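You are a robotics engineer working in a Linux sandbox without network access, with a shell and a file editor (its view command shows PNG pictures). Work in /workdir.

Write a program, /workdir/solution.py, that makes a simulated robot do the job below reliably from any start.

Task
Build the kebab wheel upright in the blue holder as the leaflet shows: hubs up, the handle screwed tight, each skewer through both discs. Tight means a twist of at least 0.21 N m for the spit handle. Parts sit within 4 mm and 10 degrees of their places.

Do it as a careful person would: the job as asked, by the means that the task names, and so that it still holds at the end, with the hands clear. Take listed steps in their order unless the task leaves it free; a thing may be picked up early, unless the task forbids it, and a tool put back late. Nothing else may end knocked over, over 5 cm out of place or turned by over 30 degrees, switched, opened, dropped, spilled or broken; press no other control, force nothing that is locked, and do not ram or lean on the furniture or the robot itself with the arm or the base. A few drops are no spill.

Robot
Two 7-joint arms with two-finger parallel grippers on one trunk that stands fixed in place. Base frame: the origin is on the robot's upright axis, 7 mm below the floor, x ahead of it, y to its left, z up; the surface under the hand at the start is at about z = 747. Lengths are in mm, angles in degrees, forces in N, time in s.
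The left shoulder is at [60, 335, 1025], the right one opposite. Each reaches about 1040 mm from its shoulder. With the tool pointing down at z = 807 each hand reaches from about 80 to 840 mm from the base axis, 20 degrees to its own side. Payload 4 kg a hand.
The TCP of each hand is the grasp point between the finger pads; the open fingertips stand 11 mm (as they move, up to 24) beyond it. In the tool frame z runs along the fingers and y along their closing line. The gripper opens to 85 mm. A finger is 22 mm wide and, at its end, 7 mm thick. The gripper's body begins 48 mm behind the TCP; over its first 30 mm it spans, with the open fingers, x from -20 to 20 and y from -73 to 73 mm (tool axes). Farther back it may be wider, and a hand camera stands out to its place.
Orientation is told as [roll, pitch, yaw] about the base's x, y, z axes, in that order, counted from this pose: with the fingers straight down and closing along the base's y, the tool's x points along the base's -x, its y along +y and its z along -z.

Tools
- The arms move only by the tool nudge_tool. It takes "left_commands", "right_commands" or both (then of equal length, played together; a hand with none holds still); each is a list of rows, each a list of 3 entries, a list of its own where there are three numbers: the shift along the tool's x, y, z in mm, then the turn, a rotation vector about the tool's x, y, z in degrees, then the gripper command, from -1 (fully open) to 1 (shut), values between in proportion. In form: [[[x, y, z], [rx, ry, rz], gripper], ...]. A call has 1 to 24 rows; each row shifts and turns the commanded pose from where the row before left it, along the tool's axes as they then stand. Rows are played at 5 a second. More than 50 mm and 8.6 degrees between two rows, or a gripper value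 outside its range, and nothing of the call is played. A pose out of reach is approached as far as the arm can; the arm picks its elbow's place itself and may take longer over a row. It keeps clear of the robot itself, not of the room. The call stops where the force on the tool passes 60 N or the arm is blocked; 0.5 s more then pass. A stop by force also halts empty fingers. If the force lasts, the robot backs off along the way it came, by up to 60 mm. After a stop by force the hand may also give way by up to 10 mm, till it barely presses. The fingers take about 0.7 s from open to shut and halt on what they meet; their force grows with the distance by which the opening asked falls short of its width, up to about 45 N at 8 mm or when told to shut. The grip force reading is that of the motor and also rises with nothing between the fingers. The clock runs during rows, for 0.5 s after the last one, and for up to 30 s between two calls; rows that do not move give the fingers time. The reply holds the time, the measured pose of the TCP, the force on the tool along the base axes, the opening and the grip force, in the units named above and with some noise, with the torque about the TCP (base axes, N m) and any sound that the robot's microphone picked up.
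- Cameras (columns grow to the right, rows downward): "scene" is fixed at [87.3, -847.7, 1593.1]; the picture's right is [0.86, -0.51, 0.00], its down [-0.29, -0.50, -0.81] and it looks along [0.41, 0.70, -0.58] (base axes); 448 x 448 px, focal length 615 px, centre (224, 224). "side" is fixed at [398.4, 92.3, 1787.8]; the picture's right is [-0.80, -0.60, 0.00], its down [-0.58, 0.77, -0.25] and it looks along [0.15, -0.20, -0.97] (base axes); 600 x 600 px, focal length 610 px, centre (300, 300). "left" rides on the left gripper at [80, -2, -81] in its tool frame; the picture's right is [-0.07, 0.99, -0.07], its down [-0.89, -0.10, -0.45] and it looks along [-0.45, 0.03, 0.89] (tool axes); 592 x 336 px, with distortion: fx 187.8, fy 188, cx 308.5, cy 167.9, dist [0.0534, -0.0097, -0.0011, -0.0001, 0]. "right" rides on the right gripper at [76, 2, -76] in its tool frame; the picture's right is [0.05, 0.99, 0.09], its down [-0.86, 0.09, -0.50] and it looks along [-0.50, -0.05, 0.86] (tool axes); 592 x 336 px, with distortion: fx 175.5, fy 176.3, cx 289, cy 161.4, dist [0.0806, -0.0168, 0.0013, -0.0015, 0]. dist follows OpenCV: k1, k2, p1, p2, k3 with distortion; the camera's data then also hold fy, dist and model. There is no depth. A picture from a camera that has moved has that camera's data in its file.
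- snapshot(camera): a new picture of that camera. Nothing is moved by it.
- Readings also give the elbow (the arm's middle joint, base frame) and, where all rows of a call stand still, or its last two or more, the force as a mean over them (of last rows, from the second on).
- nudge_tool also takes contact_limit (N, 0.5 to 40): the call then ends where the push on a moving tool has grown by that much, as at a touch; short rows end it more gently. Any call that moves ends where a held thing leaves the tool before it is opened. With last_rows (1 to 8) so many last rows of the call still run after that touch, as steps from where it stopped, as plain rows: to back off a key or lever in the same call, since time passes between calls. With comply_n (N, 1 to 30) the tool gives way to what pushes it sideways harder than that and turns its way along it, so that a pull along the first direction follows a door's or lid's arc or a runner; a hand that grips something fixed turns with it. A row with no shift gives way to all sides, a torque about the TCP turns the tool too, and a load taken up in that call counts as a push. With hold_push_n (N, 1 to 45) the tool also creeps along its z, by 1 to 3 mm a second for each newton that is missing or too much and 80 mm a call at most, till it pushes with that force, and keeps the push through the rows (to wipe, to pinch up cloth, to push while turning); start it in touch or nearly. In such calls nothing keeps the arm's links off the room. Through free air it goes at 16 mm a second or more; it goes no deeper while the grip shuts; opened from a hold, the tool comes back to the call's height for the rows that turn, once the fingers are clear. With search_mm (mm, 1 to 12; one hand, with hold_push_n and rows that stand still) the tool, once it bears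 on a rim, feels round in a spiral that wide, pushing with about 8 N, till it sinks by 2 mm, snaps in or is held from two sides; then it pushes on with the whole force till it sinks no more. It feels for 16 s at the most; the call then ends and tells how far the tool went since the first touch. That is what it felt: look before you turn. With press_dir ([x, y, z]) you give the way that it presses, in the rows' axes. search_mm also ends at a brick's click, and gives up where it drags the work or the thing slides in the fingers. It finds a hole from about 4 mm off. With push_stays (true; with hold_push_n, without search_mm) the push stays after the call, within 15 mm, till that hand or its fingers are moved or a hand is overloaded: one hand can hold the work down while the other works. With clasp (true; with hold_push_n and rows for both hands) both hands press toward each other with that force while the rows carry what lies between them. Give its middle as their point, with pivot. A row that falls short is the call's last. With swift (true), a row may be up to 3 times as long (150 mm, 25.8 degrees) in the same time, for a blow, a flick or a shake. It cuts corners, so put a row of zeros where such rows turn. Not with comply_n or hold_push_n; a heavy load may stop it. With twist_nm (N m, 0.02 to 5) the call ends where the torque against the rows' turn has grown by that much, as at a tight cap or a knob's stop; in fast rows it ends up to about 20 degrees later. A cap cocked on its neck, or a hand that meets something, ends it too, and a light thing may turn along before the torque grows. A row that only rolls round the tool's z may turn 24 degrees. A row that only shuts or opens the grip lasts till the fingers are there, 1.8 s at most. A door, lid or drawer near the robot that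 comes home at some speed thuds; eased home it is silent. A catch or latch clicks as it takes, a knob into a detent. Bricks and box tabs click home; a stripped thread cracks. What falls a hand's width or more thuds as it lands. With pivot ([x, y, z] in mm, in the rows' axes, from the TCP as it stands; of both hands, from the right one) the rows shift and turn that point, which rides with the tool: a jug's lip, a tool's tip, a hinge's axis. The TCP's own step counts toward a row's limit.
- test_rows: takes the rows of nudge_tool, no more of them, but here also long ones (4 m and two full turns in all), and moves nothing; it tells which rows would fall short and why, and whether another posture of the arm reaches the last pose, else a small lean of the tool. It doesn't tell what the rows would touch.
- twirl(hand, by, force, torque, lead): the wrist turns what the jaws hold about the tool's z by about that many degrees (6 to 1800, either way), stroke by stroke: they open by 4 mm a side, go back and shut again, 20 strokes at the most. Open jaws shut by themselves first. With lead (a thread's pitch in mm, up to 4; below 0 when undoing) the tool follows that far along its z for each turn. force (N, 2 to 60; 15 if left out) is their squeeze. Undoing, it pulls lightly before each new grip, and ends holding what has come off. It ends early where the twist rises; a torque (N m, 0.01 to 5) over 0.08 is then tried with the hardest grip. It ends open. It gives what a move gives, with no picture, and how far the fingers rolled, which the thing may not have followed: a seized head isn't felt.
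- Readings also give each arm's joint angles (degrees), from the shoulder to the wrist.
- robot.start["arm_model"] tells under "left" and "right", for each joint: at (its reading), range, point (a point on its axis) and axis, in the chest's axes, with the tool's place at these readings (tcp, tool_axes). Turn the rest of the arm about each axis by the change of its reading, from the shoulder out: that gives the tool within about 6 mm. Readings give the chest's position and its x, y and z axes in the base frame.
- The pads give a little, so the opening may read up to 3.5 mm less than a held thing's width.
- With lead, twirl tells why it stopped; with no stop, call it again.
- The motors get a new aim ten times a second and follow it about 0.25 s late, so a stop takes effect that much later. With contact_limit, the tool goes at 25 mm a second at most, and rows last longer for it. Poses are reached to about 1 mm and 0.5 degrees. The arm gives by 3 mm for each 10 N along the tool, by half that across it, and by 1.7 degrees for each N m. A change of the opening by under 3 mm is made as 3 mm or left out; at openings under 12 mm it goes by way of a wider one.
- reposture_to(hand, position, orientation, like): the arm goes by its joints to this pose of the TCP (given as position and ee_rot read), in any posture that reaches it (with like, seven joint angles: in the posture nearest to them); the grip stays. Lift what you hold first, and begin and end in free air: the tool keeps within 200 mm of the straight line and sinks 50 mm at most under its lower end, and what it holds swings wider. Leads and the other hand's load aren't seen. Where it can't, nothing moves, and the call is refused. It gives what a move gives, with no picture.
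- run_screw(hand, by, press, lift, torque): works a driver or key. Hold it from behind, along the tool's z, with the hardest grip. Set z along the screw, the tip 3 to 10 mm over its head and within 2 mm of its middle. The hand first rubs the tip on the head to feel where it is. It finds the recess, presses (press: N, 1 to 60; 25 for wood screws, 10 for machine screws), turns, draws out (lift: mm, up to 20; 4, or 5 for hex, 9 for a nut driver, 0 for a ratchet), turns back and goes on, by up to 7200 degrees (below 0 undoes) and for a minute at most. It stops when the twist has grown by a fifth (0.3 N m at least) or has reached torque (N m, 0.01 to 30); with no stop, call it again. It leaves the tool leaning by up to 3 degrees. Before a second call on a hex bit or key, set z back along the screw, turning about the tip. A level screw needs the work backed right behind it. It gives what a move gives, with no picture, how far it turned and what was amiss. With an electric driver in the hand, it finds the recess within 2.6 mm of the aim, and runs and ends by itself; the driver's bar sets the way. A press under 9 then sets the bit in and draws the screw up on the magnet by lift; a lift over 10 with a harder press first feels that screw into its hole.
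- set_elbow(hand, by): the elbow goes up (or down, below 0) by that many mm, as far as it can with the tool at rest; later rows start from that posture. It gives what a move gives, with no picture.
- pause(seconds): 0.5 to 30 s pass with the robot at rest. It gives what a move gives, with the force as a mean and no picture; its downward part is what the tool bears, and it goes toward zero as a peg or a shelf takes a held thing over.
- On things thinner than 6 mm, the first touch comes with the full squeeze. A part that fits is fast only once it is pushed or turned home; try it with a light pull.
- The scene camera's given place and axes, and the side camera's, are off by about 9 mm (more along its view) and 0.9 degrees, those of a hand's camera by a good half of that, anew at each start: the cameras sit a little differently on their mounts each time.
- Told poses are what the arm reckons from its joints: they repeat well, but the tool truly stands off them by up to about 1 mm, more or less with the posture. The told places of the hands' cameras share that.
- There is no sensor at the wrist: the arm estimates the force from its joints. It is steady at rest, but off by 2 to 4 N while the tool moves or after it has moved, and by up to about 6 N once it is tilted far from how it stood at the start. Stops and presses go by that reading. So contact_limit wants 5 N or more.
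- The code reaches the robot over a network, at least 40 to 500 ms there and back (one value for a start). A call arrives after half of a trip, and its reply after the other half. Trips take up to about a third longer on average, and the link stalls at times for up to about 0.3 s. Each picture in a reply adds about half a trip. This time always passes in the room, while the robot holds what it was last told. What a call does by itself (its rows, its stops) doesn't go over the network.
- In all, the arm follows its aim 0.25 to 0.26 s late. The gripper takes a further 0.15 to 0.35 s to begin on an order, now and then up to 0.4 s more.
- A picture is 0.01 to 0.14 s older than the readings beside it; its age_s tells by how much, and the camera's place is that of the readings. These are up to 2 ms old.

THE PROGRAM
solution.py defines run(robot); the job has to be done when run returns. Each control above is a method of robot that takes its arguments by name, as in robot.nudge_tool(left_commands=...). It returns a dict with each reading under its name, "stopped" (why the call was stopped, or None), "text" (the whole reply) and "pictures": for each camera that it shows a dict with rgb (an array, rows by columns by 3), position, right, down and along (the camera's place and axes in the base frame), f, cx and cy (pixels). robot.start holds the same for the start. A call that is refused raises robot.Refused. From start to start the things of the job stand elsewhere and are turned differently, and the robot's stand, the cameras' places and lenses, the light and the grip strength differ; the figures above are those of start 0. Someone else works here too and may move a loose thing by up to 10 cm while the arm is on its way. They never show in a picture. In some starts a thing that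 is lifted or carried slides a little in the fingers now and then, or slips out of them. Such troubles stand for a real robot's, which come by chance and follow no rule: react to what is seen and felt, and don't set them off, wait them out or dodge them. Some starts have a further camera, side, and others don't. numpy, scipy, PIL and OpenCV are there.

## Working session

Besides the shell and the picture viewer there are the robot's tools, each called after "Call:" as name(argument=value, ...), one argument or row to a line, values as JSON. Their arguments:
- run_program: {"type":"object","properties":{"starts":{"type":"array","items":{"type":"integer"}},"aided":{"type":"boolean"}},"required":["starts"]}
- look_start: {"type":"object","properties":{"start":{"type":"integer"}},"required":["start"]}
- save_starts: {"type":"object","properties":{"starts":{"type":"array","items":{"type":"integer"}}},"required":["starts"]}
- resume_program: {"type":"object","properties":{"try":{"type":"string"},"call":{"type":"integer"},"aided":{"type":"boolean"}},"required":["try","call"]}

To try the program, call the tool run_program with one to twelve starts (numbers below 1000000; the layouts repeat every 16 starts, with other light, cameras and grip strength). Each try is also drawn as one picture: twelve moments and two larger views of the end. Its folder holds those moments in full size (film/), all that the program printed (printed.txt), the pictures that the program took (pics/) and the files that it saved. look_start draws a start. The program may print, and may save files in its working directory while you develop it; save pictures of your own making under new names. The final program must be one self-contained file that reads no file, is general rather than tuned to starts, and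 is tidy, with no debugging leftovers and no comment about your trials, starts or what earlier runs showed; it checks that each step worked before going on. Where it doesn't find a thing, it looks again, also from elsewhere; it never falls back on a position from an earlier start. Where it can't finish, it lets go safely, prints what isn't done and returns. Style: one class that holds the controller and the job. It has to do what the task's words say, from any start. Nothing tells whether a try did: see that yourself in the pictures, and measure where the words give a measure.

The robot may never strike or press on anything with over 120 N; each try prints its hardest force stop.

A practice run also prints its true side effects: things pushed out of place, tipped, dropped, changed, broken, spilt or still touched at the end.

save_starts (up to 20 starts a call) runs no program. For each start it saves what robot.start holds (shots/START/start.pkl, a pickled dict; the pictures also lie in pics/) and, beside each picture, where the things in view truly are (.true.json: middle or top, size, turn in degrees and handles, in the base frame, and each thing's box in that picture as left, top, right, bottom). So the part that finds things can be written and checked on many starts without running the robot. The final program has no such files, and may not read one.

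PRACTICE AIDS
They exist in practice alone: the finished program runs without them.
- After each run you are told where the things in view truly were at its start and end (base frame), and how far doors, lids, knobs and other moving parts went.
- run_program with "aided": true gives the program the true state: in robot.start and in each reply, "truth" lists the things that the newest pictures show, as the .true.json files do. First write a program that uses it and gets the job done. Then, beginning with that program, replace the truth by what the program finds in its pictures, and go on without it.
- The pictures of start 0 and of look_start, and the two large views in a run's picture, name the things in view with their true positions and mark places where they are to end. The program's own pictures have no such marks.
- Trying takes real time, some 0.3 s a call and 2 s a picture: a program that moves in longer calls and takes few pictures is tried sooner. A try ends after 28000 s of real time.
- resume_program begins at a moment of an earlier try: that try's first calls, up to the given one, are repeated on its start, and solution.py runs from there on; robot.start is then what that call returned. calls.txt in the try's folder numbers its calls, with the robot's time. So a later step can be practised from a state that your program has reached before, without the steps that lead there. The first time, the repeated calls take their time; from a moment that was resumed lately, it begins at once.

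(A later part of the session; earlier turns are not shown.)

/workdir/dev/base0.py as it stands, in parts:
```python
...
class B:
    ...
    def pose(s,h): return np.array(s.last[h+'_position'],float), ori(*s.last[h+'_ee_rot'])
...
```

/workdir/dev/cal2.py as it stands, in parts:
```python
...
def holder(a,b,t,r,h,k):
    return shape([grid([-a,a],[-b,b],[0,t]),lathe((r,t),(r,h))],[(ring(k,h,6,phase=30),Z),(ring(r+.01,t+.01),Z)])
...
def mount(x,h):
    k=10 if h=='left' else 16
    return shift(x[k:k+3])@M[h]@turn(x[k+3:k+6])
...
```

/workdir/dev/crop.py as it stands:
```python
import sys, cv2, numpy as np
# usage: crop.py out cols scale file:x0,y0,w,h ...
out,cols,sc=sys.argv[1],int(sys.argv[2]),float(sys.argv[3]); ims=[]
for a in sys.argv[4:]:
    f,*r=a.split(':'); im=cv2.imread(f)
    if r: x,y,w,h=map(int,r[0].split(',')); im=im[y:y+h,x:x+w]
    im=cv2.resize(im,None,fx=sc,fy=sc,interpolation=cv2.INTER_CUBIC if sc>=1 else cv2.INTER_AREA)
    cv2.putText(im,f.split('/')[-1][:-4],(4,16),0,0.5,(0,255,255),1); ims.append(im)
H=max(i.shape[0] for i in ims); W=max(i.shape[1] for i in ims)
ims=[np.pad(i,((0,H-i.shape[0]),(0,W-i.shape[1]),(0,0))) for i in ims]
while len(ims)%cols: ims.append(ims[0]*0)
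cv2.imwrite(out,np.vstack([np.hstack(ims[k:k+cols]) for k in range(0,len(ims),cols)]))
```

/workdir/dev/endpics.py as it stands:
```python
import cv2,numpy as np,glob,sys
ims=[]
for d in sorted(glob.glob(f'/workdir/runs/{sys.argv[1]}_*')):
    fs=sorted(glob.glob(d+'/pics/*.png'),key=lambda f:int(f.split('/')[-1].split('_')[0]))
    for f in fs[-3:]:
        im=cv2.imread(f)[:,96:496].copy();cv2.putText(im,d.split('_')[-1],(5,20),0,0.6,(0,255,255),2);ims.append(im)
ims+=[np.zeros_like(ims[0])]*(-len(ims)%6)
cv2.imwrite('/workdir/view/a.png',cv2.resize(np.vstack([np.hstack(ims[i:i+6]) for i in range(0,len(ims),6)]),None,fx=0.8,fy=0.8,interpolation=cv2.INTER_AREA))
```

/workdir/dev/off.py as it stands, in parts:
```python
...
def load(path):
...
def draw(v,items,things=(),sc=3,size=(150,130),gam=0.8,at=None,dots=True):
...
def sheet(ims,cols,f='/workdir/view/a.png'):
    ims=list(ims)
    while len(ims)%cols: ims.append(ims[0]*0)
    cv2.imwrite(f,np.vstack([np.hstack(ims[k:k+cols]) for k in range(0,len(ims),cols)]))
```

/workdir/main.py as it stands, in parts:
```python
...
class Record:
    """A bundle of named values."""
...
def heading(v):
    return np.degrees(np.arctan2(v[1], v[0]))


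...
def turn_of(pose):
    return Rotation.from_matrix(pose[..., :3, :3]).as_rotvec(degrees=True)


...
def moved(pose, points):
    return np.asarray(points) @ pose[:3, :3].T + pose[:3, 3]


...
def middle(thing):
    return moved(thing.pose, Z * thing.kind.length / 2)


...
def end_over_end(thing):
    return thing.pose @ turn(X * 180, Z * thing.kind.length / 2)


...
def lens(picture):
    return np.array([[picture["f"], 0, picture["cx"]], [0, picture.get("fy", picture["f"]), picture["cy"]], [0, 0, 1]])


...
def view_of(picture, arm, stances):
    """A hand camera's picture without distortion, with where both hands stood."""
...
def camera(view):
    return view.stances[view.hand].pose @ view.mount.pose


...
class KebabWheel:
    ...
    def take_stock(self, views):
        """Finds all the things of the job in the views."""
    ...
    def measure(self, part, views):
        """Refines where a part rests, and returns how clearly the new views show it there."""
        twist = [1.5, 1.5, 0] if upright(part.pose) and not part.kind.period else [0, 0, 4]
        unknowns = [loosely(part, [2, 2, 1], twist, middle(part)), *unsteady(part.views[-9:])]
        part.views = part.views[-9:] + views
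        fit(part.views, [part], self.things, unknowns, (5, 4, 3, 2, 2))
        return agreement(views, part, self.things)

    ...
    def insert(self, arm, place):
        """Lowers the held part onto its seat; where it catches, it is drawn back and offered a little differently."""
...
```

View /workdir/view/a.png

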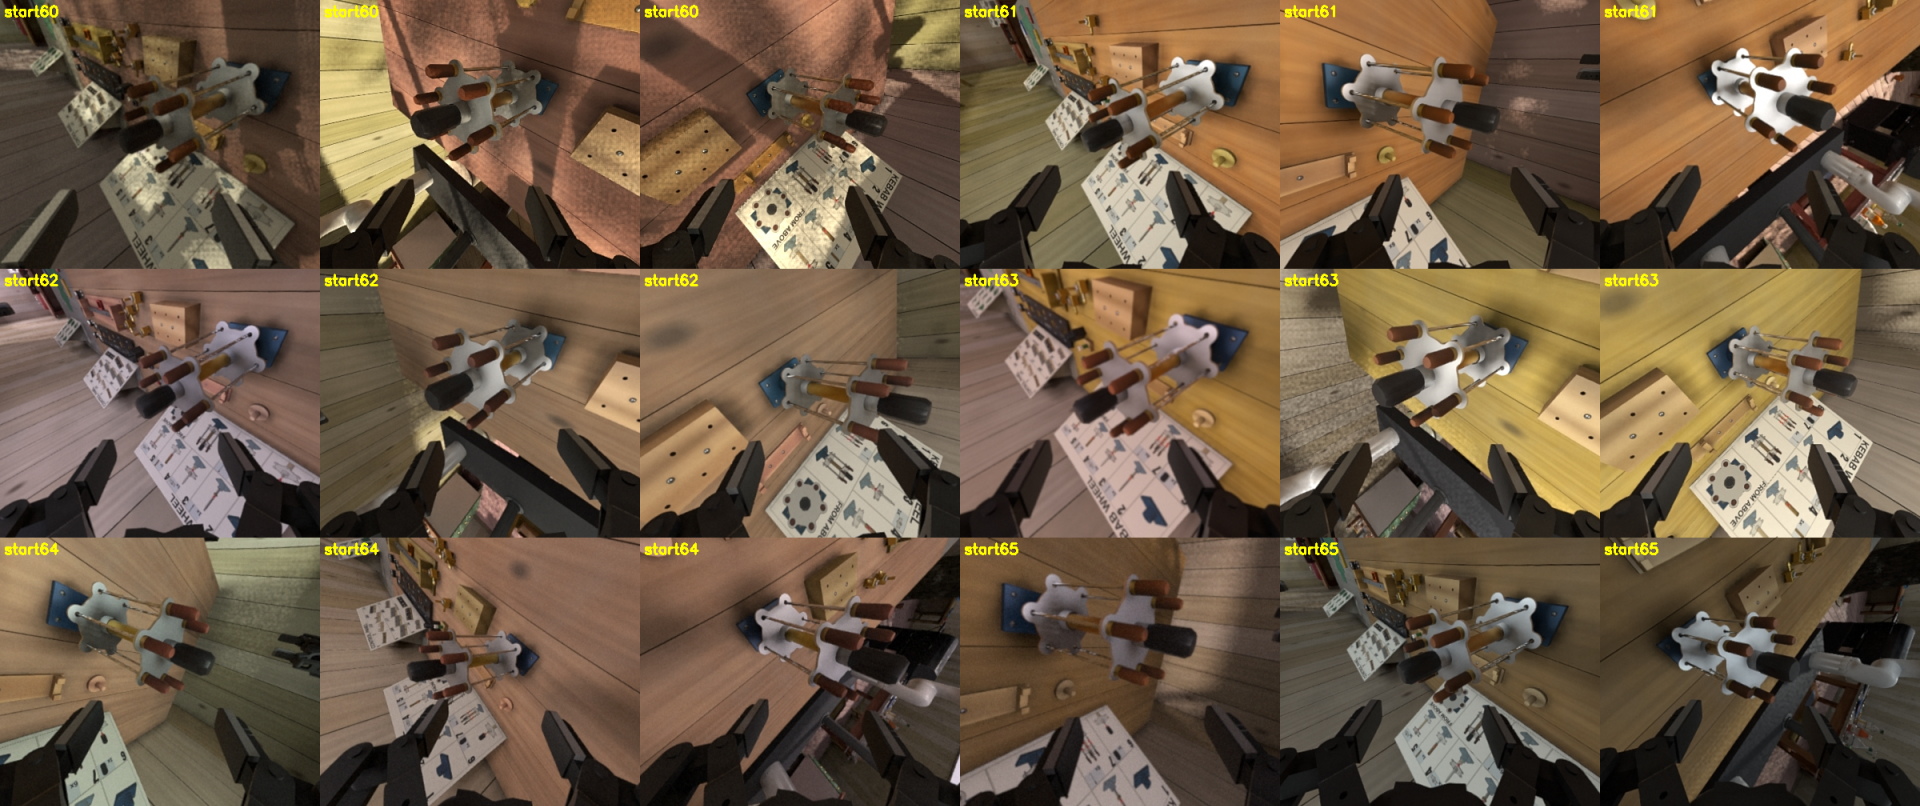

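View /workdir/runs/038_start65/film.png

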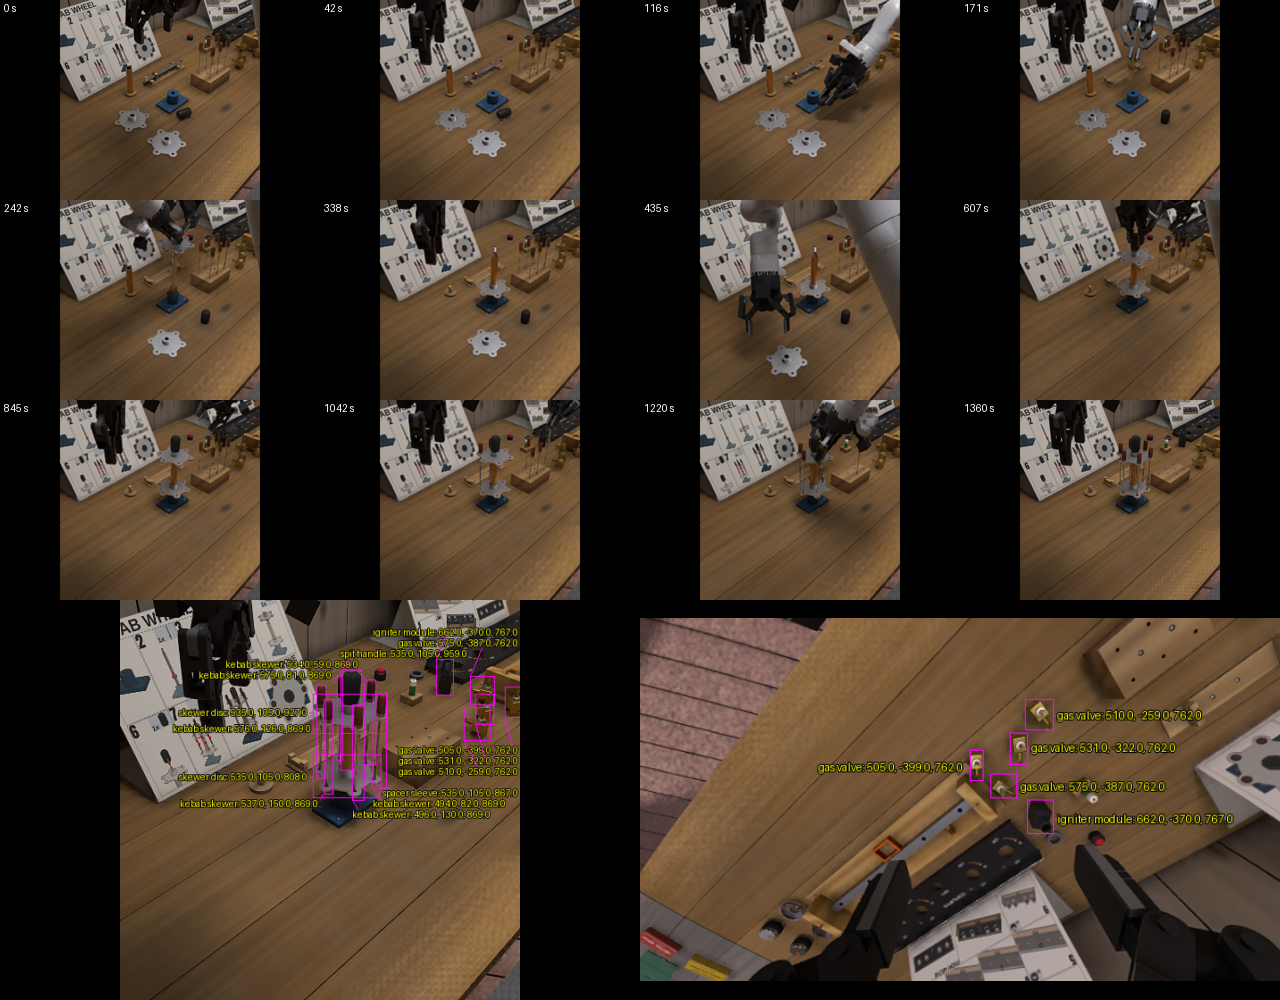

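Call:
run_program(
  starts=[1602,32003,480004,7205,96006,800007],
)

```text
start 1602: the program ran to its end; ended at 1580 s after 645 calls; force stops 0; side effects: none; picture: runs/039_start1602/film.png
truly, at the start (base frame, mm): spit rod middle [814.0, -134.0, 774.0], turned -4.0 degrees; skewer disc middle [554.0, 80.0, 759.0], turned -164.0 degrees; skewer disc middle [687.0, 265.0, 759.0], turned -51.0 degrees; spacer sleeve middle [830.0, 36.0, 808.0], turned -94.0 degrees; kebab skewer middle [633.0, -166.0, 841.0], turned -94.0 degrees; kebab skewer middle [683.0, -169.0, 841.0], turned -94.0 degrees; kebab skewer middle [630.0, -211.0, 841.0], turned -93.0 degrees; kebab skewer middle [680.0, -214.0, 841.0], turned -93.0 degrees; kebab skewer middle [628.0, -258.0, 841.0], turned -93.0 degrees; kebab skewer middle [678.0, -261.0, 841.0], turned -94.0 degrees; spit handle middle [586.0, -106.0, 764.0], turned 166.0 degrees; gas valve middle [626.0, -394.0, 782.0], turned -65.0 degrees
truly, at the end (base frame, mm): spit rod middle [681.0, -20.0, 866.0], turned 25.0 degrees; skewer disc middle [681.0, -20.0, 827.0], turned -153.0 degrees; skewer disc middle [681.0, -20.0, 946.0], turned -155.0 degrees; spacer sleeve middle [682.0, -20.0, 887.0], turned -101.0 degrees; kebab skewer middle [723.0, -1.0, 889.0], turned -104.0 degrees; kebab skewer middle [642.0, 5.0, 889.0], turned -76.0 degrees; kebab skewer middle [685.0, 25.0, 889.0], turned -74.0 degrees; kebab skewer middle [641.0, -39.0, 889.0], turned -120.0 degrees; kebab skewer middle [719.0, -47.0, 889.0], turned -74.0 degrees; kebab skewer middle [677.0, -67.0, 889.0], turned -120.0 degrees; spit handle middle [681.0, -20.0, 978.0], turned 66.0 degrees; gas valve middle [626.0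, -394.0, 782.0], turned -65.0 degrees; gas valve middle [621.0, -517.0, 782.0], turned -102.0 degrees; gas valve middle [702.0, -519.0, 782.0], turned -103.0 degrees; gas valve middle [749.0, -392.0, 782.0], turned -42.0 degrees; igniter module middle [757.0, -481.0, 787.0], turned -97.0 degrees
Setback: the spit handle is no longer where it was
Setback: the spit handle is no longer where it was
The wheel is built; its handle took 0.34 N m.

start 32003: the program ran to its end; ended at 1259 s after 529 calls; force stops 0; side effects: none; picture: runs/039_start32003/film.png
truly, at the start (base frame, mm): spit rod middle [706.0, -78.0, 774.0], turned 0.0 degrees; skewer disc middle [338.0, 136.0, 759.0], turned 156.0 degrees; skewer disc middle [698.0, 232.0, 759.0], turned -97.0 degrees; spacer sleeve middle [711.0, 93.0, 807.0], turned -90.0 degrees; kebab skewer middle [527.0, -121.0, 840.0], turned -90.0 degrees; kebab skewer middle [577.0, -121.0, 840.0], turned -90.0 degrees; kebab skewer middle [527.0, -166.0, 840.0], turned -90.0 degrees; kebab skewer middle [577.0, -166.0, 840.0], turned -90.0 degrees; kebab skewer middle [527.0, -213.0, 840.0], turned -90.0 degrees; kebab skewer middle [578.0, -213.0, 840.0], turned -90.0 degrees; spit handle middle [647.0, -280.0, 763.0], turned 75.0 degrees; gas valve middle [462.0, -356.0, 781.0], turned -125.0 degrees; gas valve middle [641.0, -359.0, 781.0], turned -115.0 degrees
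truly, at the end (base frame, mm): spit rod middle [566.0, 28.0, 865.0], turned 149.0 degrees; skewer disc middle [566.0, 28.0, 946.0], turned -91.0 degrees; skewer disc middle [566.0, 28.0, 827.0], turned -151.0 degrees; spacer sleeve middle [566.0, 28.0, 886.0], turned -108.0 degrees; kebab skewer middle [608.0, 51.0, 888.0], turned -118.0 degrees; kebab skewer middle [567.0, 72.0, 888.0], turned -135.0 degrees; kebab skewer middle [528.0, 52.0, 888.0], turned -60.0 degrees; kebab skewer middle [565.0, -20.0, 888.0], turned 45.0 degrees; kebab skewer middle [606.0, 2.0, 888.0], turned -60.0 degrees; kebab skewer middle [527.0, 6.0, 888.0], turned -150.0 degrees; spit handle middle [566.0, 28.0, 978.0], turned 69.0 degrees; gas valve middle [462.0, -356.0, 781.0], turned -125.0 degrees; gas valve middle [490.0, -477.0, 781.0], turned -45.0 degrees; gas valve middle [599.0, -450.0, 781.0], turned -92.0 degrees; gas valve middle [641.0, -359.0, 781.0], turned -115.0 degrees; igniter module middle [686.0, -432.0, 786.0], turned -66.0 degrees
The wheel is built; its handle took 0.35 N m.

start 480004: the program ran to its end; ended at 1314 s after 521 calls; force stops 0; side effects: none; picture: runs/039_start480004/film.png
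truly, at the start (base frame, mm): spit rod middle [695.0, -135.0, 758.0], turned -1.0 degrees; skewer disc middle [382.0, 43.0, 743.0], turned -160.0 degrees; skewer disc middle [604.0, 189.0, 743.0], turned 32.0 degrees; spacer sleeve middle [704.0, 36.0, 792.0], turned -91.0 degrees; kebab skewer middle [515.0, -174.0, 825.0], turned -91.0 degrees; kebab skewer middle [565.0, -175.0, 825.0], turned -91.0 degrees; kebab skewer middle [515.0, -219.0, 825.0], turned -91.0 degrees; kebab skewer middle [565.0, -220.0, 825.0], turned -91.0 degrees; kebab skewer middle [514.0, -266.0, 825.0], turned -91.0 degrees; kebab skewer middle [564.0, -267.0, 825.0], turned -91.0 degrees; spit handle middle [557.0, 69.0, 748.0], turned -71.0 degrees; gas valve middle [466.0, -442.0, 766.0], turned -104.0 degrees; gas valve middle [580.0, -400.0, 766.0], turned -93.0 degrees
truly, at the end (base frame, mm): spit rod middle [558.0, -26.0, 850.0], turned 147.0 degrees; skewer disc middle [558.0, -26.0, 811.0], turned -153.0 degrees; skewer disc middle [558.0, -26.0, 930.0], turned 88.0 degrees; spacer sleeve middle [558.0, -27.0, 871.0], turned -94.0 degrees; kebab skewer middle [598.0, -3.0, 873.0], turned -121.0 degrees; kebab skewer middle [560.0, 21.0, 873.0], turned -134.0 degrees; kebab skewer middle [597.0, -52.0, 873.0], turned 47.0 degrees; kebab skewer middle [518.0, -47.0, 873.0], turned -45.0 degrees; kebab skewer middle [556.0, -73.0, 873.0], turned -14.0 degrees; kebab skewer middle [520.0, -1.0, 873.0], turned -149.0 degrees; spit handle middle [558.0, -26.0, 962.0], turned 69.0 degrees; gas valve middle [466.0, -442.0, 766.0], turned -104.0 degrees; gas valve middle [580.0, -400.0, 766.0], turned -93.0 degrees; gas valve middle [493.0, -522.0, 766.0], turned -92.0 degrees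; gas valve middle [620.0, -518.0, 766.0], turned -140.0 degrees; igniter cell middle [694.0, -409.0, 763.0], turned -91.0 degrees
The wheel is built; its handle took 0.39 N m.

start 7205: the program ran to its end; ended at 1484 s after 566 calls; force stops 0; side effects: none; picture: runs/039_start7205/film.png
truly, at the start (base frame, mm): spit rod middle [764.0, -60.0, 757.0], turned -3.0 degrees; skewer disc middle [494.0, 138.0, 742.0], turned 164.0 degrees; skewer disc middle [783.0, 244.0, 742.0], turned 168.0 degrees; spacer sleeve middle [777.0, 111.0, 790.0], turned -93.0 degrees; kebab skewer middle [583.0, -94.0, 823.0], turned -93.0 degrees; kebab skewer middle [633.0, -96.0, 823.0], turned -93.0 degrees; kebab skewer middle [581.0, -139.0, 823.0], turned -93.0 degrees; kebab skewer middle [631.0, -141.0, 823.0], turned -93.0 degrees; kebab skewer middle [579.0, -186.0, 823.0], turned -93.0 degrees; kebab skewer middle [629.0, -188.0, 823.0], turned -93.0 degrees; spit handle middle [670.0, -23.0, 746.0], turned 157.0 degrees; gas valve middle [514.0, -330.0, 764.0], turned -111.0 degrees; gas valve middle [644.0, -309.0, 764.0], turned -121.0 degrees; gas valve middle [535.0, -461.0, 764.0], turned -103.0 degrees; gas valve middle [646.0, -423.0, 764.0], turned -71.0 degrees; igniter cell middle [756.0, -334.0, 761.0], turned -93.0 degrees
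truly, at the end (base frame, mm): spit rod middle [629.0, 53.0, 848.0], turned 27.0 degrees; skewer disc middle [629.0, 53.0, 810.0], turned -154.0 degrees; skewer disc middle [629.0, 53.0, 929.0], turned 27.0 degrees; spacer sleeve middle [629.0, 52.0, 869.0], turned -78.0 degrees; kebab skewer middle [670.0, 72.0, 871.0], turned -118.0 degrees; kebab skewer middle [627.0, 7.0, 871.0], turned -31.0 degrees; kebab skewer middle [631.0, 100.0, 871.0], turned -105.0 degrees; kebab skewer middle [590.0, 78.0, 871.0], turned -165.0 degrees; kebab skewer middle [668.0, 28.0, 871.0], turned -75.0 degrees; kebab skewer middle [589.0, 33.0, 871.0], turned -135.0 degrees; spit handle middle [629.0, 53.0, 961.0], turned 78.0 degrees; gas valve middle [514.0, -330.0, 764.0], turned -111.0 degrees; gas valve middle [535.0, -461.0, 764.0], turned -103.0 degrees; gas valve middle [646.0, -423.0, 764.0], turned -71.0 degrees; gas valve middle [644.0, -309.0, 764.0], turned -121.0 degrees; igniter cell middle [756.0, -334.0, 761.0], turned -93.0 degrees
Setback: the spit handle is no longer where it was
The wheel is built; its handle took 0.33 N m.

start 96006: the program ran to its end; ended at 1330 s after 515 calls; force stops 0; side effects: none; picture: runs/039_start96006/film.png
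truly, at the start (base frame, mm): spit rod middle [692.0, -202.0, 772.0], turned -4.0 degrees; skewer disc middle [436.0, -131.0, 757.0], turned 75.0 degrees; skewer disc middle [503.0, 129.0, 757.0], turned -138.0 degrees; spacer sleeve middle [709.0, -32.0, 806.0], turned -94.0 degrees; kebab skewer middle [510.0, -232.0, 839.0], turned -94.0 degrees; kebab skewer middle [560.0, -236.0, 839.0], turned -94.0 degrees; kebab skewer middle [508.0, -277.0, 839.0], turned -94.0 degrees; kebab skewer middle [557.0, -281.0, 839.0], turned -94.0 degrees; kebab skewer middle [504.0, -324.0, 839.0], turned -94.0 degrees; kebab skewer middle [554.0, -328.0, 839.0], turned -94.0 degrees; spit handle middle [602.0, -161.0, 762.0], turned -99.0 degrees; gas valve middle [457.0, -472.0, 780.0], turned -113.0 degrees; gas valve middle [582.0, -459.0, 780.0], turned -85.0 degrees; gas valve middle [543.0, -541.0, 780.0], turned -100.0 degrees; gas valve middle [589.0, -589.0, 780.0], turned -93.0 degrees; igniter cell middle [678.0, -475.0, 777.0], turned -94.0 degrees
truly, at the end (base frame, mm): spit rod middle [560.0, -86.0, 864.0], turned 145.0 degrees; skewer disc middle [560.0, -86.0, 825.0], turned 84.0 degrees; skewer disc middle [560.0, -86.0, 944.0], turned -96.0 degrees; spacer sleeve middle [559.0, -86.0, 885.0], turned -99.0 degrees; kebab skewer middle [601.0, -69.0, 887.0], turned -103.0 degrees; kebab skewer middle [517.0, -104.0, 887.0], turned -75.0 degrees; kebab skewer middle [564.0, -40.0, 887.0], turned -89.0 degrees; kebab skewer middle [522.0, -60.0, 887.0], turned -180.0 degrees; kebab skewer middle [597.0, -114.0, 887.0], turned 31.0 degrees; kebab skewer middle [557.0, -132.0, 887.0], turned -120.0 degrees; spit handle middle [560.0, -86.0, 976.0],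 turned 79.0 degrees; gas valve middle [457.0, -472.0, 780.0], turned -113.0 degrees; gas valve middle [582.0, -459.0, 780.0], turned -85.0 degrees; gas valve middle [543.0, -541.0, 780.0], turned -100.0 degrees; igniter cell middle [678.0, -475.0, 777.0], turned -94.0 degrees; gas valve middle [589.0, -589.0, 780.0], turned -93.0 degrees
The wheel is built; its handle took 0.37 N m.

start 800007: the program ran to its end; ended at 1314 s after 515 calls; force stops 0; side effects: none; picture: runs/039_start800007/film.png
truly, at the start (base frame, mm): spit rod middle [739.0, -39.0, 759.0], turned 4.0 degrees; skewer disc middle [501.0, 184.0, 744.0], turned -124.0 degrees; skewer disc middle [711.0, 283.0, 744.0], turned 69.0 degrees; spacer sleeve middle [732.0, 132.0, 792.0], turned -86.0 degrees; kebab skewer middle [563.0, -94.0, 825.0], turned -86.0 degrees; kebab skewer middle [613.0, -90.0, 825.0], turned -86.0 degrees; kebab skewer middle [567.0, -139.0, 825.0], turned -86.0 degrees; kebab skewer middle [617.0, -135.0, 825.0], turned -86.0 degrees; kebab skewer middle [570.0, -186.0, 825.0], turned -86.0 degrees; kebab skewer middle [620.0, -182.0, 825.0], turned -86.0 degrees; spit handle middle [641.0, 144.0, 748.0], turned -32.0 degrees; gas valve middle [562.0, -375.0, 766.0], turned -87.0 degrees; gas valve middle [656.0, -295.0, 766.0], turned -93.0 degrees; gas valve middle [605.0, -430.0, 766.0], turned -132.0 degrees
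truly, at the end (base frame, mm): spit rod middle [592.0, 58.0, 850.0], turned 33.0 degrees; skewer disc middle [592.0, 58.0, 812.0], turned -87.0 degrees; skewer disc middle [592.0, 58.0, 931.0], turned 33.0 degrees; spacer sleeve middle [592.0, 58.0, 871.0], turned -84.0 degrees; kebab skewer middle [631.0, 82.0, 873.0], turned -119.0 degrees; kebab skewer middle [550.0, 79.0, 873.0], turned -120.0 degrees; kebab skewer middle [589.0, 103.0, 873.0], turned -60.0 degrees; kebab skewer middle [554.0, 33.0, 873.0], turned -30.0 degrees; kebab skewer middle [633.0, 37.0, 873.0], turned -59.0 degrees; kebab skewer middle [595.0, 13.0, 873.0], turned -89.0 degrees; spit handle middle [592.0, 58.0, 963.0], turned 68.0 degrees; gas valve middle [562.0, -375.0, 766.0], turned -87.0 degrees; gas valve middle [605.0, -430.0, 766.0], turned -132.0 degrees; gas valve middle [656.0, -295.0, 766.0], turned -93.0 degrees; gas valve middle [700.0, -386.0, 766.0], turned -73.0 degrees; igniter cell middle [763.0, -312.0, 764.0], turned -86.0 degrees
The wheel is built; its handle took 0.32 N m.
```

```bash
cd /workdir && md5sum solution.py runs/038_start60/solution.py runs/039_start1602/solution.py && python3 dev/endpics.py 039 && ls runs/039_start1602/pics/*.png | sed 's/.*\///' | sort -n | head -60 | tr '\n' ' '; echo; ls runs/039_start7205/pics/*.png | sed 's/.*\///' | sort -n | head -60 | tr '\n' ' '
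```

```text
72d3572075d6bb4ebfd0fe2afefb9753  solution.py
72d3572075d6bb4ebfd0fe2afefb9753  runs/038_start60/solution.py
72d3572075d6bb4ebfd0fe2afefb9753  runs/039_start1602/solution.py
000_left.png 000_right.png 000_scene.png 000_side.png 006_left.png 009_left.png 011_left.png 014_left.png 019_right.png 022_right.png 024_right.png 027_right.png 034_right.png 039_left.png 042_left.png 044_left.png 047_left.png 052_right.png 054_right.png 057_right.png 059_right.png 066_left.png 072_right.png 079_right.png 084_left.png 086_left.png 088_left.png 090_left.png 095_right.png 097_right.png 099_right.png 102_right.png 108_left.png 114_right.png 120_right.png 124_right.png 129_right.png 139_right.png 140_left.png 142_right.png 143_left.png 146_right.png 147_left.png 150_right.png 151_left.png 154_right.png 155_left.png 158_right.png 159_left.png 167_right.png 168_left.png 178_left.png 188_left.png 189_right.png 191_left.png 192_right.png 201_left.png 202_right.png 212_left.png 221_left.png 
000_left.png 000_right.png 000_scene.png 000_side.png 006_left.png 009_left.png 011_left.png 014_left.png 019_right.png 022_right.png 024_right.png 027_right.png 034_right.png 040_left.png 044_left.png 046_left.png 049_left.png 051_left.png 056_right.png 059_right.png 061_right.png 064_right.png 070_right.png 075_right.png 081_right.png 086_left.png 091_right.png 100_right.png 101_left.png 105_right.png 106_left.png 111_right.png 112_left.png 119_right.png 131_right.png 132_left.png 135_right.png 136_left.png 143_right.png 144_left.png 154_left.png 164_left.png 165_right.png 169_left.png 170_right.png 178_left.png 179_right.png 190_left.png 199_left.png 200_right.png 203_left.png 204_right.png 212_left.png 213_right.png 222_left.png 232_left.png 233_right.png 236_left.png 237_right.png 245_left.png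 
```

View /workdir/view/a.png

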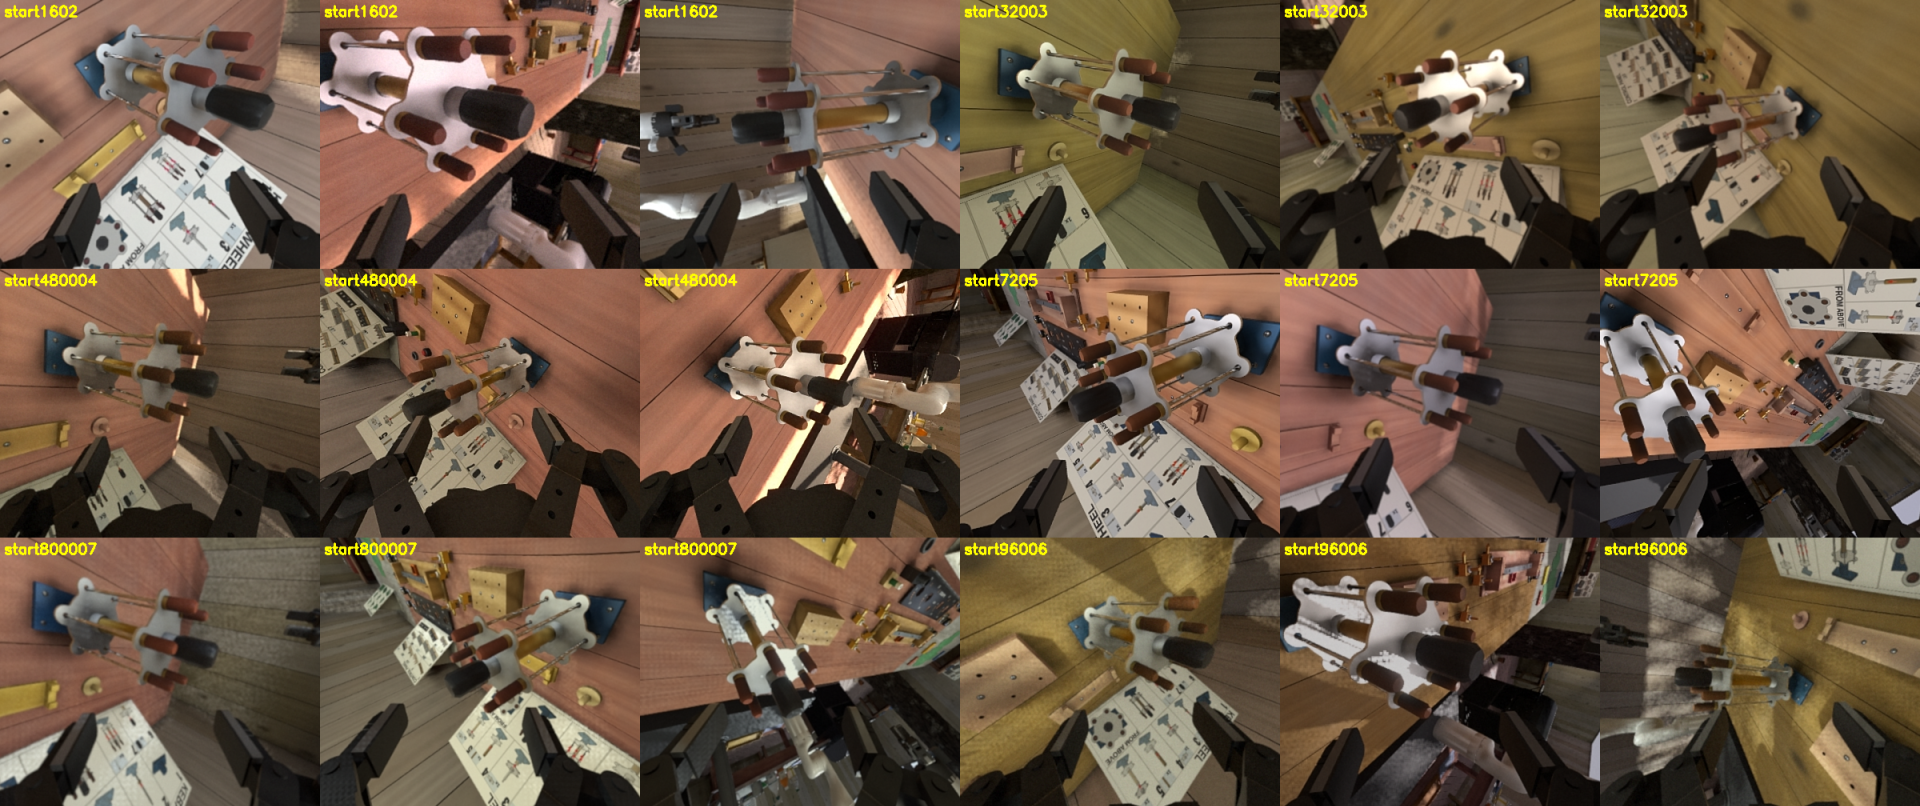

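View /workdir/runs/039_start1602/film.png

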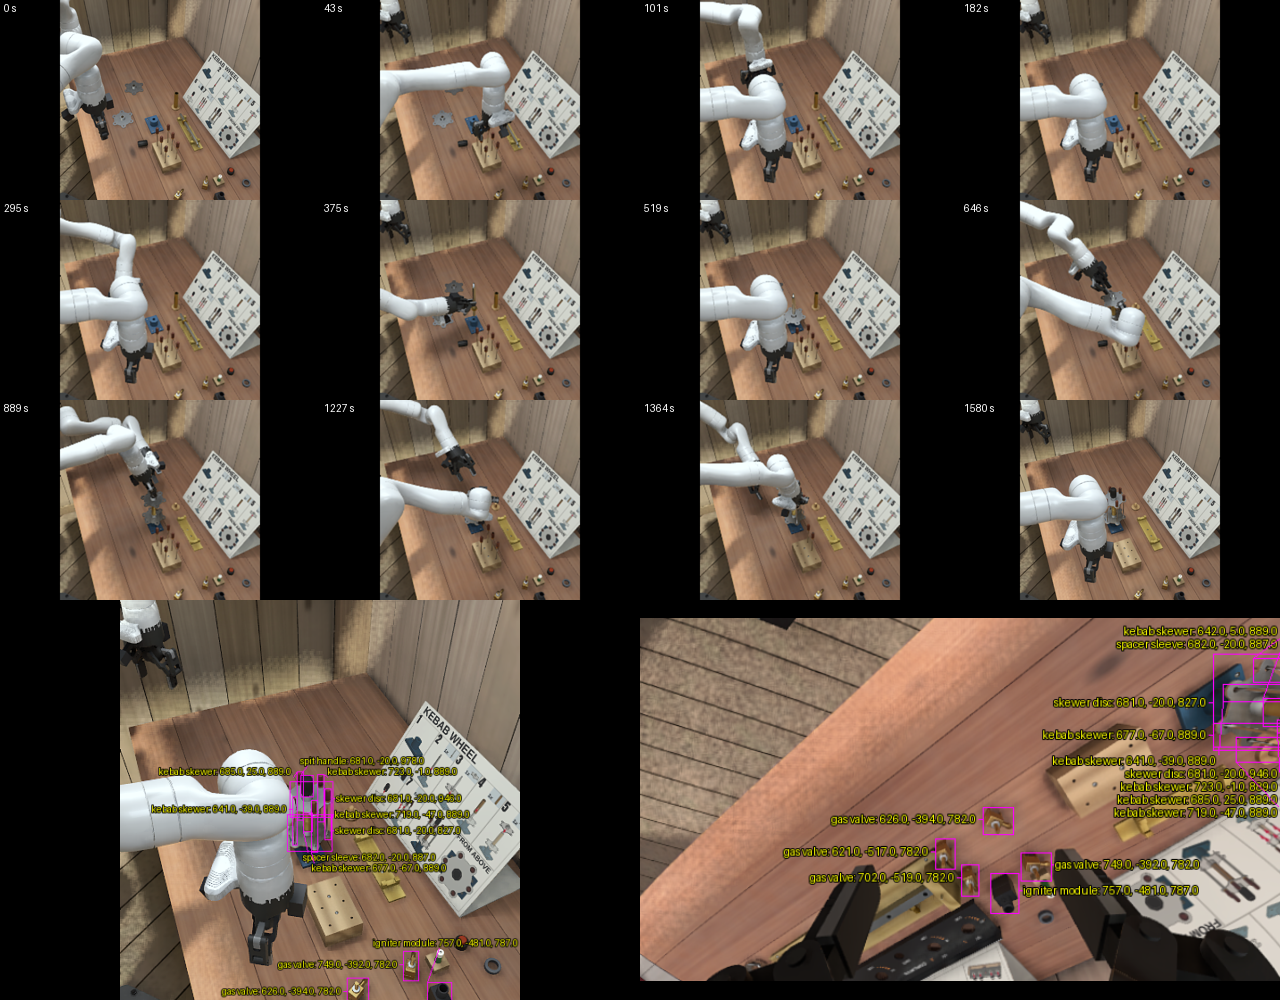

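```bash
cd /workdir && python3 dev/crop.py view/b.png 3 1 runs/039_start1602/pics/{034_right,072_right,079_right,114_right,120_right}.png runs/039_start7205/pics/{034_right,040_left,081_right,086_left}.png; ls runs/039_start1602/pics | head -12 | tr '\n' ' '; cat runs/039_start1602/pics/034_right.json 2>/dev/null | head -c 900
```

```text
000_left.json 000_left.png 000_right.json 000_right.png 000_scene.json 000_scene.png 000_side.json 000_side.png 006_left.json 006_left.png 009_left.json 009_left.png {"position": [747.4, -120.4, 927.9], "right": [-0.6468, -0.7619, -0.0324], "down": [-0.719, 0.5952, 0.3588], "along": [-0.254, 0.2555, -0.9328], "f": 220.2, "cx": 290.0, "cy": 166.4, "fy": 220.9, "dist": [0.0457, -0.0253, 0.0011, -0.0007, 0], "model": "radial", "age_s": 0.044}
```

View /workdir/view/b.png

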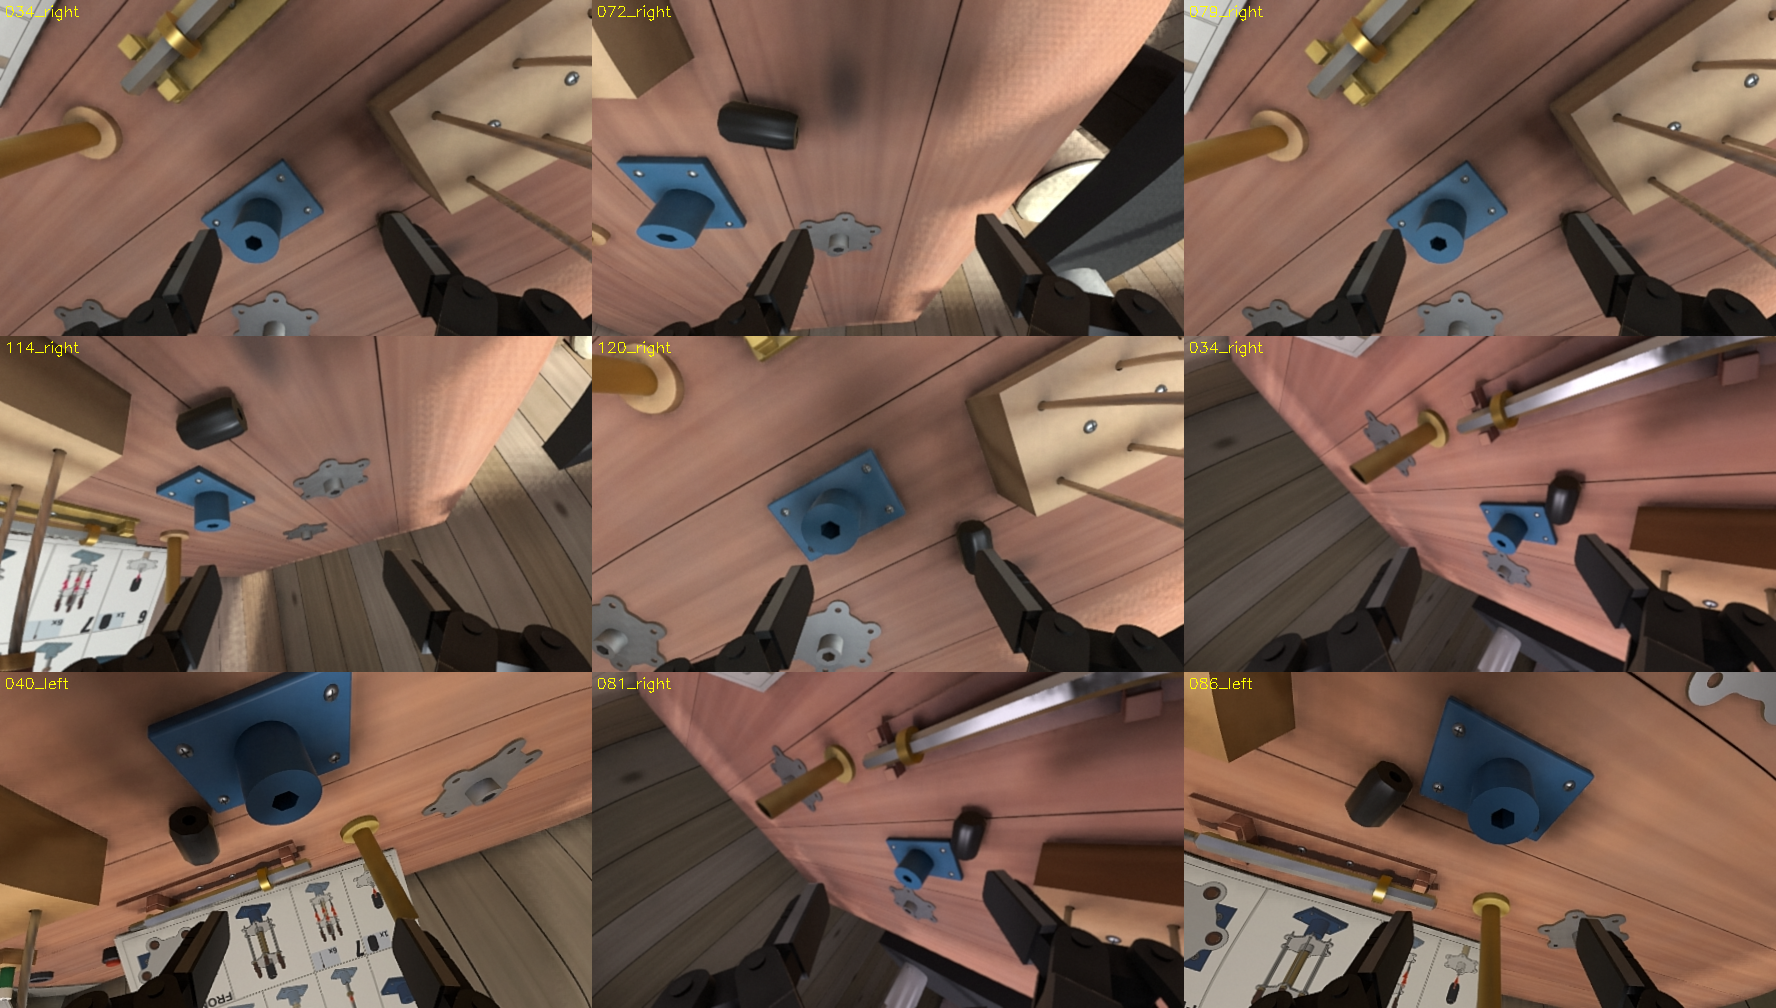

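Call:
save_starts(
  starts=[7205,1602],
)

```text
shots/7205: start.pkl, pics/000_scene.true.json, pics/000_right.true.json, pics/000_left.true.json, pics/000_side.true.json
shots/1602: start.pkl, pics/000_scene.true.json, pics/000_right.true.json, pics/000_left.true.json, pics/000_side.true.json
```

```bash
cd /workdir && cat env.sh && sed -n 1,60p dev/off.py
```

```text
export OMP_NUM_THREADS=1 OPENBLAS_NUM_THREADS=1
"""offline access to logged runs"""
import pickle, sys, time, glob
sys.path.insert(0,'/workdir')
from main import *
import main
np.set_printoptions(suppress=True,precision=2,linewidth=200)
def load(path):
    log=pickle.load(open(f'/workdir/runs/{path}/log.pkl','rb'))
    job=KebabWheel(Record(start=log['start'])); views=[]; last=None
    for s in log['shots']:
        if s['cam'] not in ('left','right'): continue
        job.reading=s['reading']
        if last is None or last['t']!=s['reading']['t']:
            st={a.name:Record(pose=job.tool(a),opening=round(job.width(a)),hand=None) for a in job.arms}
        last=s['reading']
        v=view_of(s['pic'],job.arms[s['cam']=='right'],st); v.n=s['n']; v.truth=s['truth']; views.append(v)
    return log,job,views
def truths(log):
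    out=[]
    for tr in [log['start'].get('truth')]+[s['truth'] for s in log['shots'][:8]]:
        for t in tr or []:
            if not any(t['name']==o['name'] and norm(np.subtract(t['centre'],o['centre']))<5 for o in out): out.append(t)
    return out
def centre(t): return moved(t.pose,Z*t.kind.length/2)
def draw(v,items,things=(),sc=3,size=(150,130),gam=0.8,at=None,dots=True):
    pts=np.vstack([contour(v,t.kind,placed(v,t),400,blockers_of(v,t,things))[1] for t in items]+[np.zeros((0,2))])
    c=(pts.min(0)+pts.max(0))/2 if len(pts) else np.array([296,168])
    if at is not None: c=project(v,at)
    if size is None: size=(592,336);c=np.array(size)/2
    o=c-np.array(size)/2
    im=cv2.warpAffine(v.rgb[...,::-1],np.array([[sc,0,-o[0]*sc],[0,sc,-o[1]*sc]]),(int(size[0]*sc),int(size[1]*sc)),flags=cv2.INTER_CUBIC)
    im=(255*(im/255.)**gam).astype(np.uint8)
    for p in (pts-o)*sc if dots else []: cv2.circle(im,(round(p[0]),round(p[1])),0,(0,255,0),-1)
    cv2.putText(im,f'{getattr(v,"n","")}{v.hand[0]}',(3,12),0,0.4,(0,255,255))
    return im
def sheet(ims,cols,f='/workdir/view/a.png'):
    ims=list(ims)
    while len(ims)%cols: ims.append(ims[0]*0)
    cv2.imwrite(f,np.vstack([np.hstack(ims[k:k+cols]) for k in range(0,len(ims),cols)]))
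```

```bash
cd /workdir && . ./env.sh && cat > dev/rp.py <<'EOF'
"""replay survey + bore looks from the saved pictures of a clean run"""
import json,sys
sys.path.insert(0,'/workdir/dev')
from off import *
def pics(run,start,upto):
    st=pickle.load(open(f'/workdir/shots/{start}/start.pkl','rb'))
    job=KebabWheel(Record(start=st)); views=[]
    for f in sorted(glob.glob(f'/workdir/runs/{run}_start{start}/pics/*.png'),key=lambda f:int(f.split('/')[-1].split('_')[0])):
        n,cam=f.split('/')[-1][:-4].split('_'); n=int(n)
        if n==0 or n>upto: continue
        p=json.load(open(f[:-4]+'.json')); p['rgb']=cv2.imread(f)[...,::-1].copy()
        stn={a.name:Record(pose=a.home,opening=85,hand=None) for a in job.arms}
        v=view_of(p,job.arms[cam=='right'],stn); v.n=n; views.append(v)
    return job,views
if __name__=='__main__':
    job,views=pics('039',7205,40)
    job.take_stock(views[:8]); h=job.handle
    print('survey',middle(h),heading(h.pose[:,2]),h.pose[:3,0],'holder',job.holder.pose[:3,3],job.bench)
    for a in job.arms: d=inv(a.told_mount)@a.mount.pose; print(a.name,d[:3,3],turn_of(d))
    ims=[]
    for v in views[8:]:
        h.pose=end_over_end(h)
        ims.append(draw(v,[h],job.things,4,(100,100)))
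        print(v.n,job.measure(h,[v]),middle(h),heading(h.pose[:,2]),(inv(v.told)@v.stances[v.hand].pose)[:3,3],'px/mm',v.lens[0,0]/moved(inv(camera(v)),middle(h))[2])
        ims.append(draw(v,[h],job.things,4,(100,100)))
    h.pose=end_over_end(h); h.views=h.views[:-1]
    print('flipped',job.measure(h,[v])); ims.append(draw(v,[h],job.things,4,(100,100)))
    sheet(ims,5,'/workdir/view/b.png')
EOF
python3 dev/rp.py
```

```text
survey [670.02 -21.85 745.7 ] -22.717218862383532 [ 0.39  0.92 -0.  ] holder [629.35  54.05 731.99] 732.3758119202139
left [-0.99 -2.65 -7.44] [-0.04  0.13 -0.07]
right [-0.54  3.74  8.25] [ 0.51  0.15 -0.14]
34 0.3646592425628916 [669.14 -21.99 745.42] 156.45751926741923 [-0.  0.  0.] px/mm 1.0068406365478293
40 0.10737877538446425 [669.73 -22.28 745.74] -23.146642715031224 [ 0.  0. -0.] px/mm 1.29586779212088
flipped 0.12761140508770596
```

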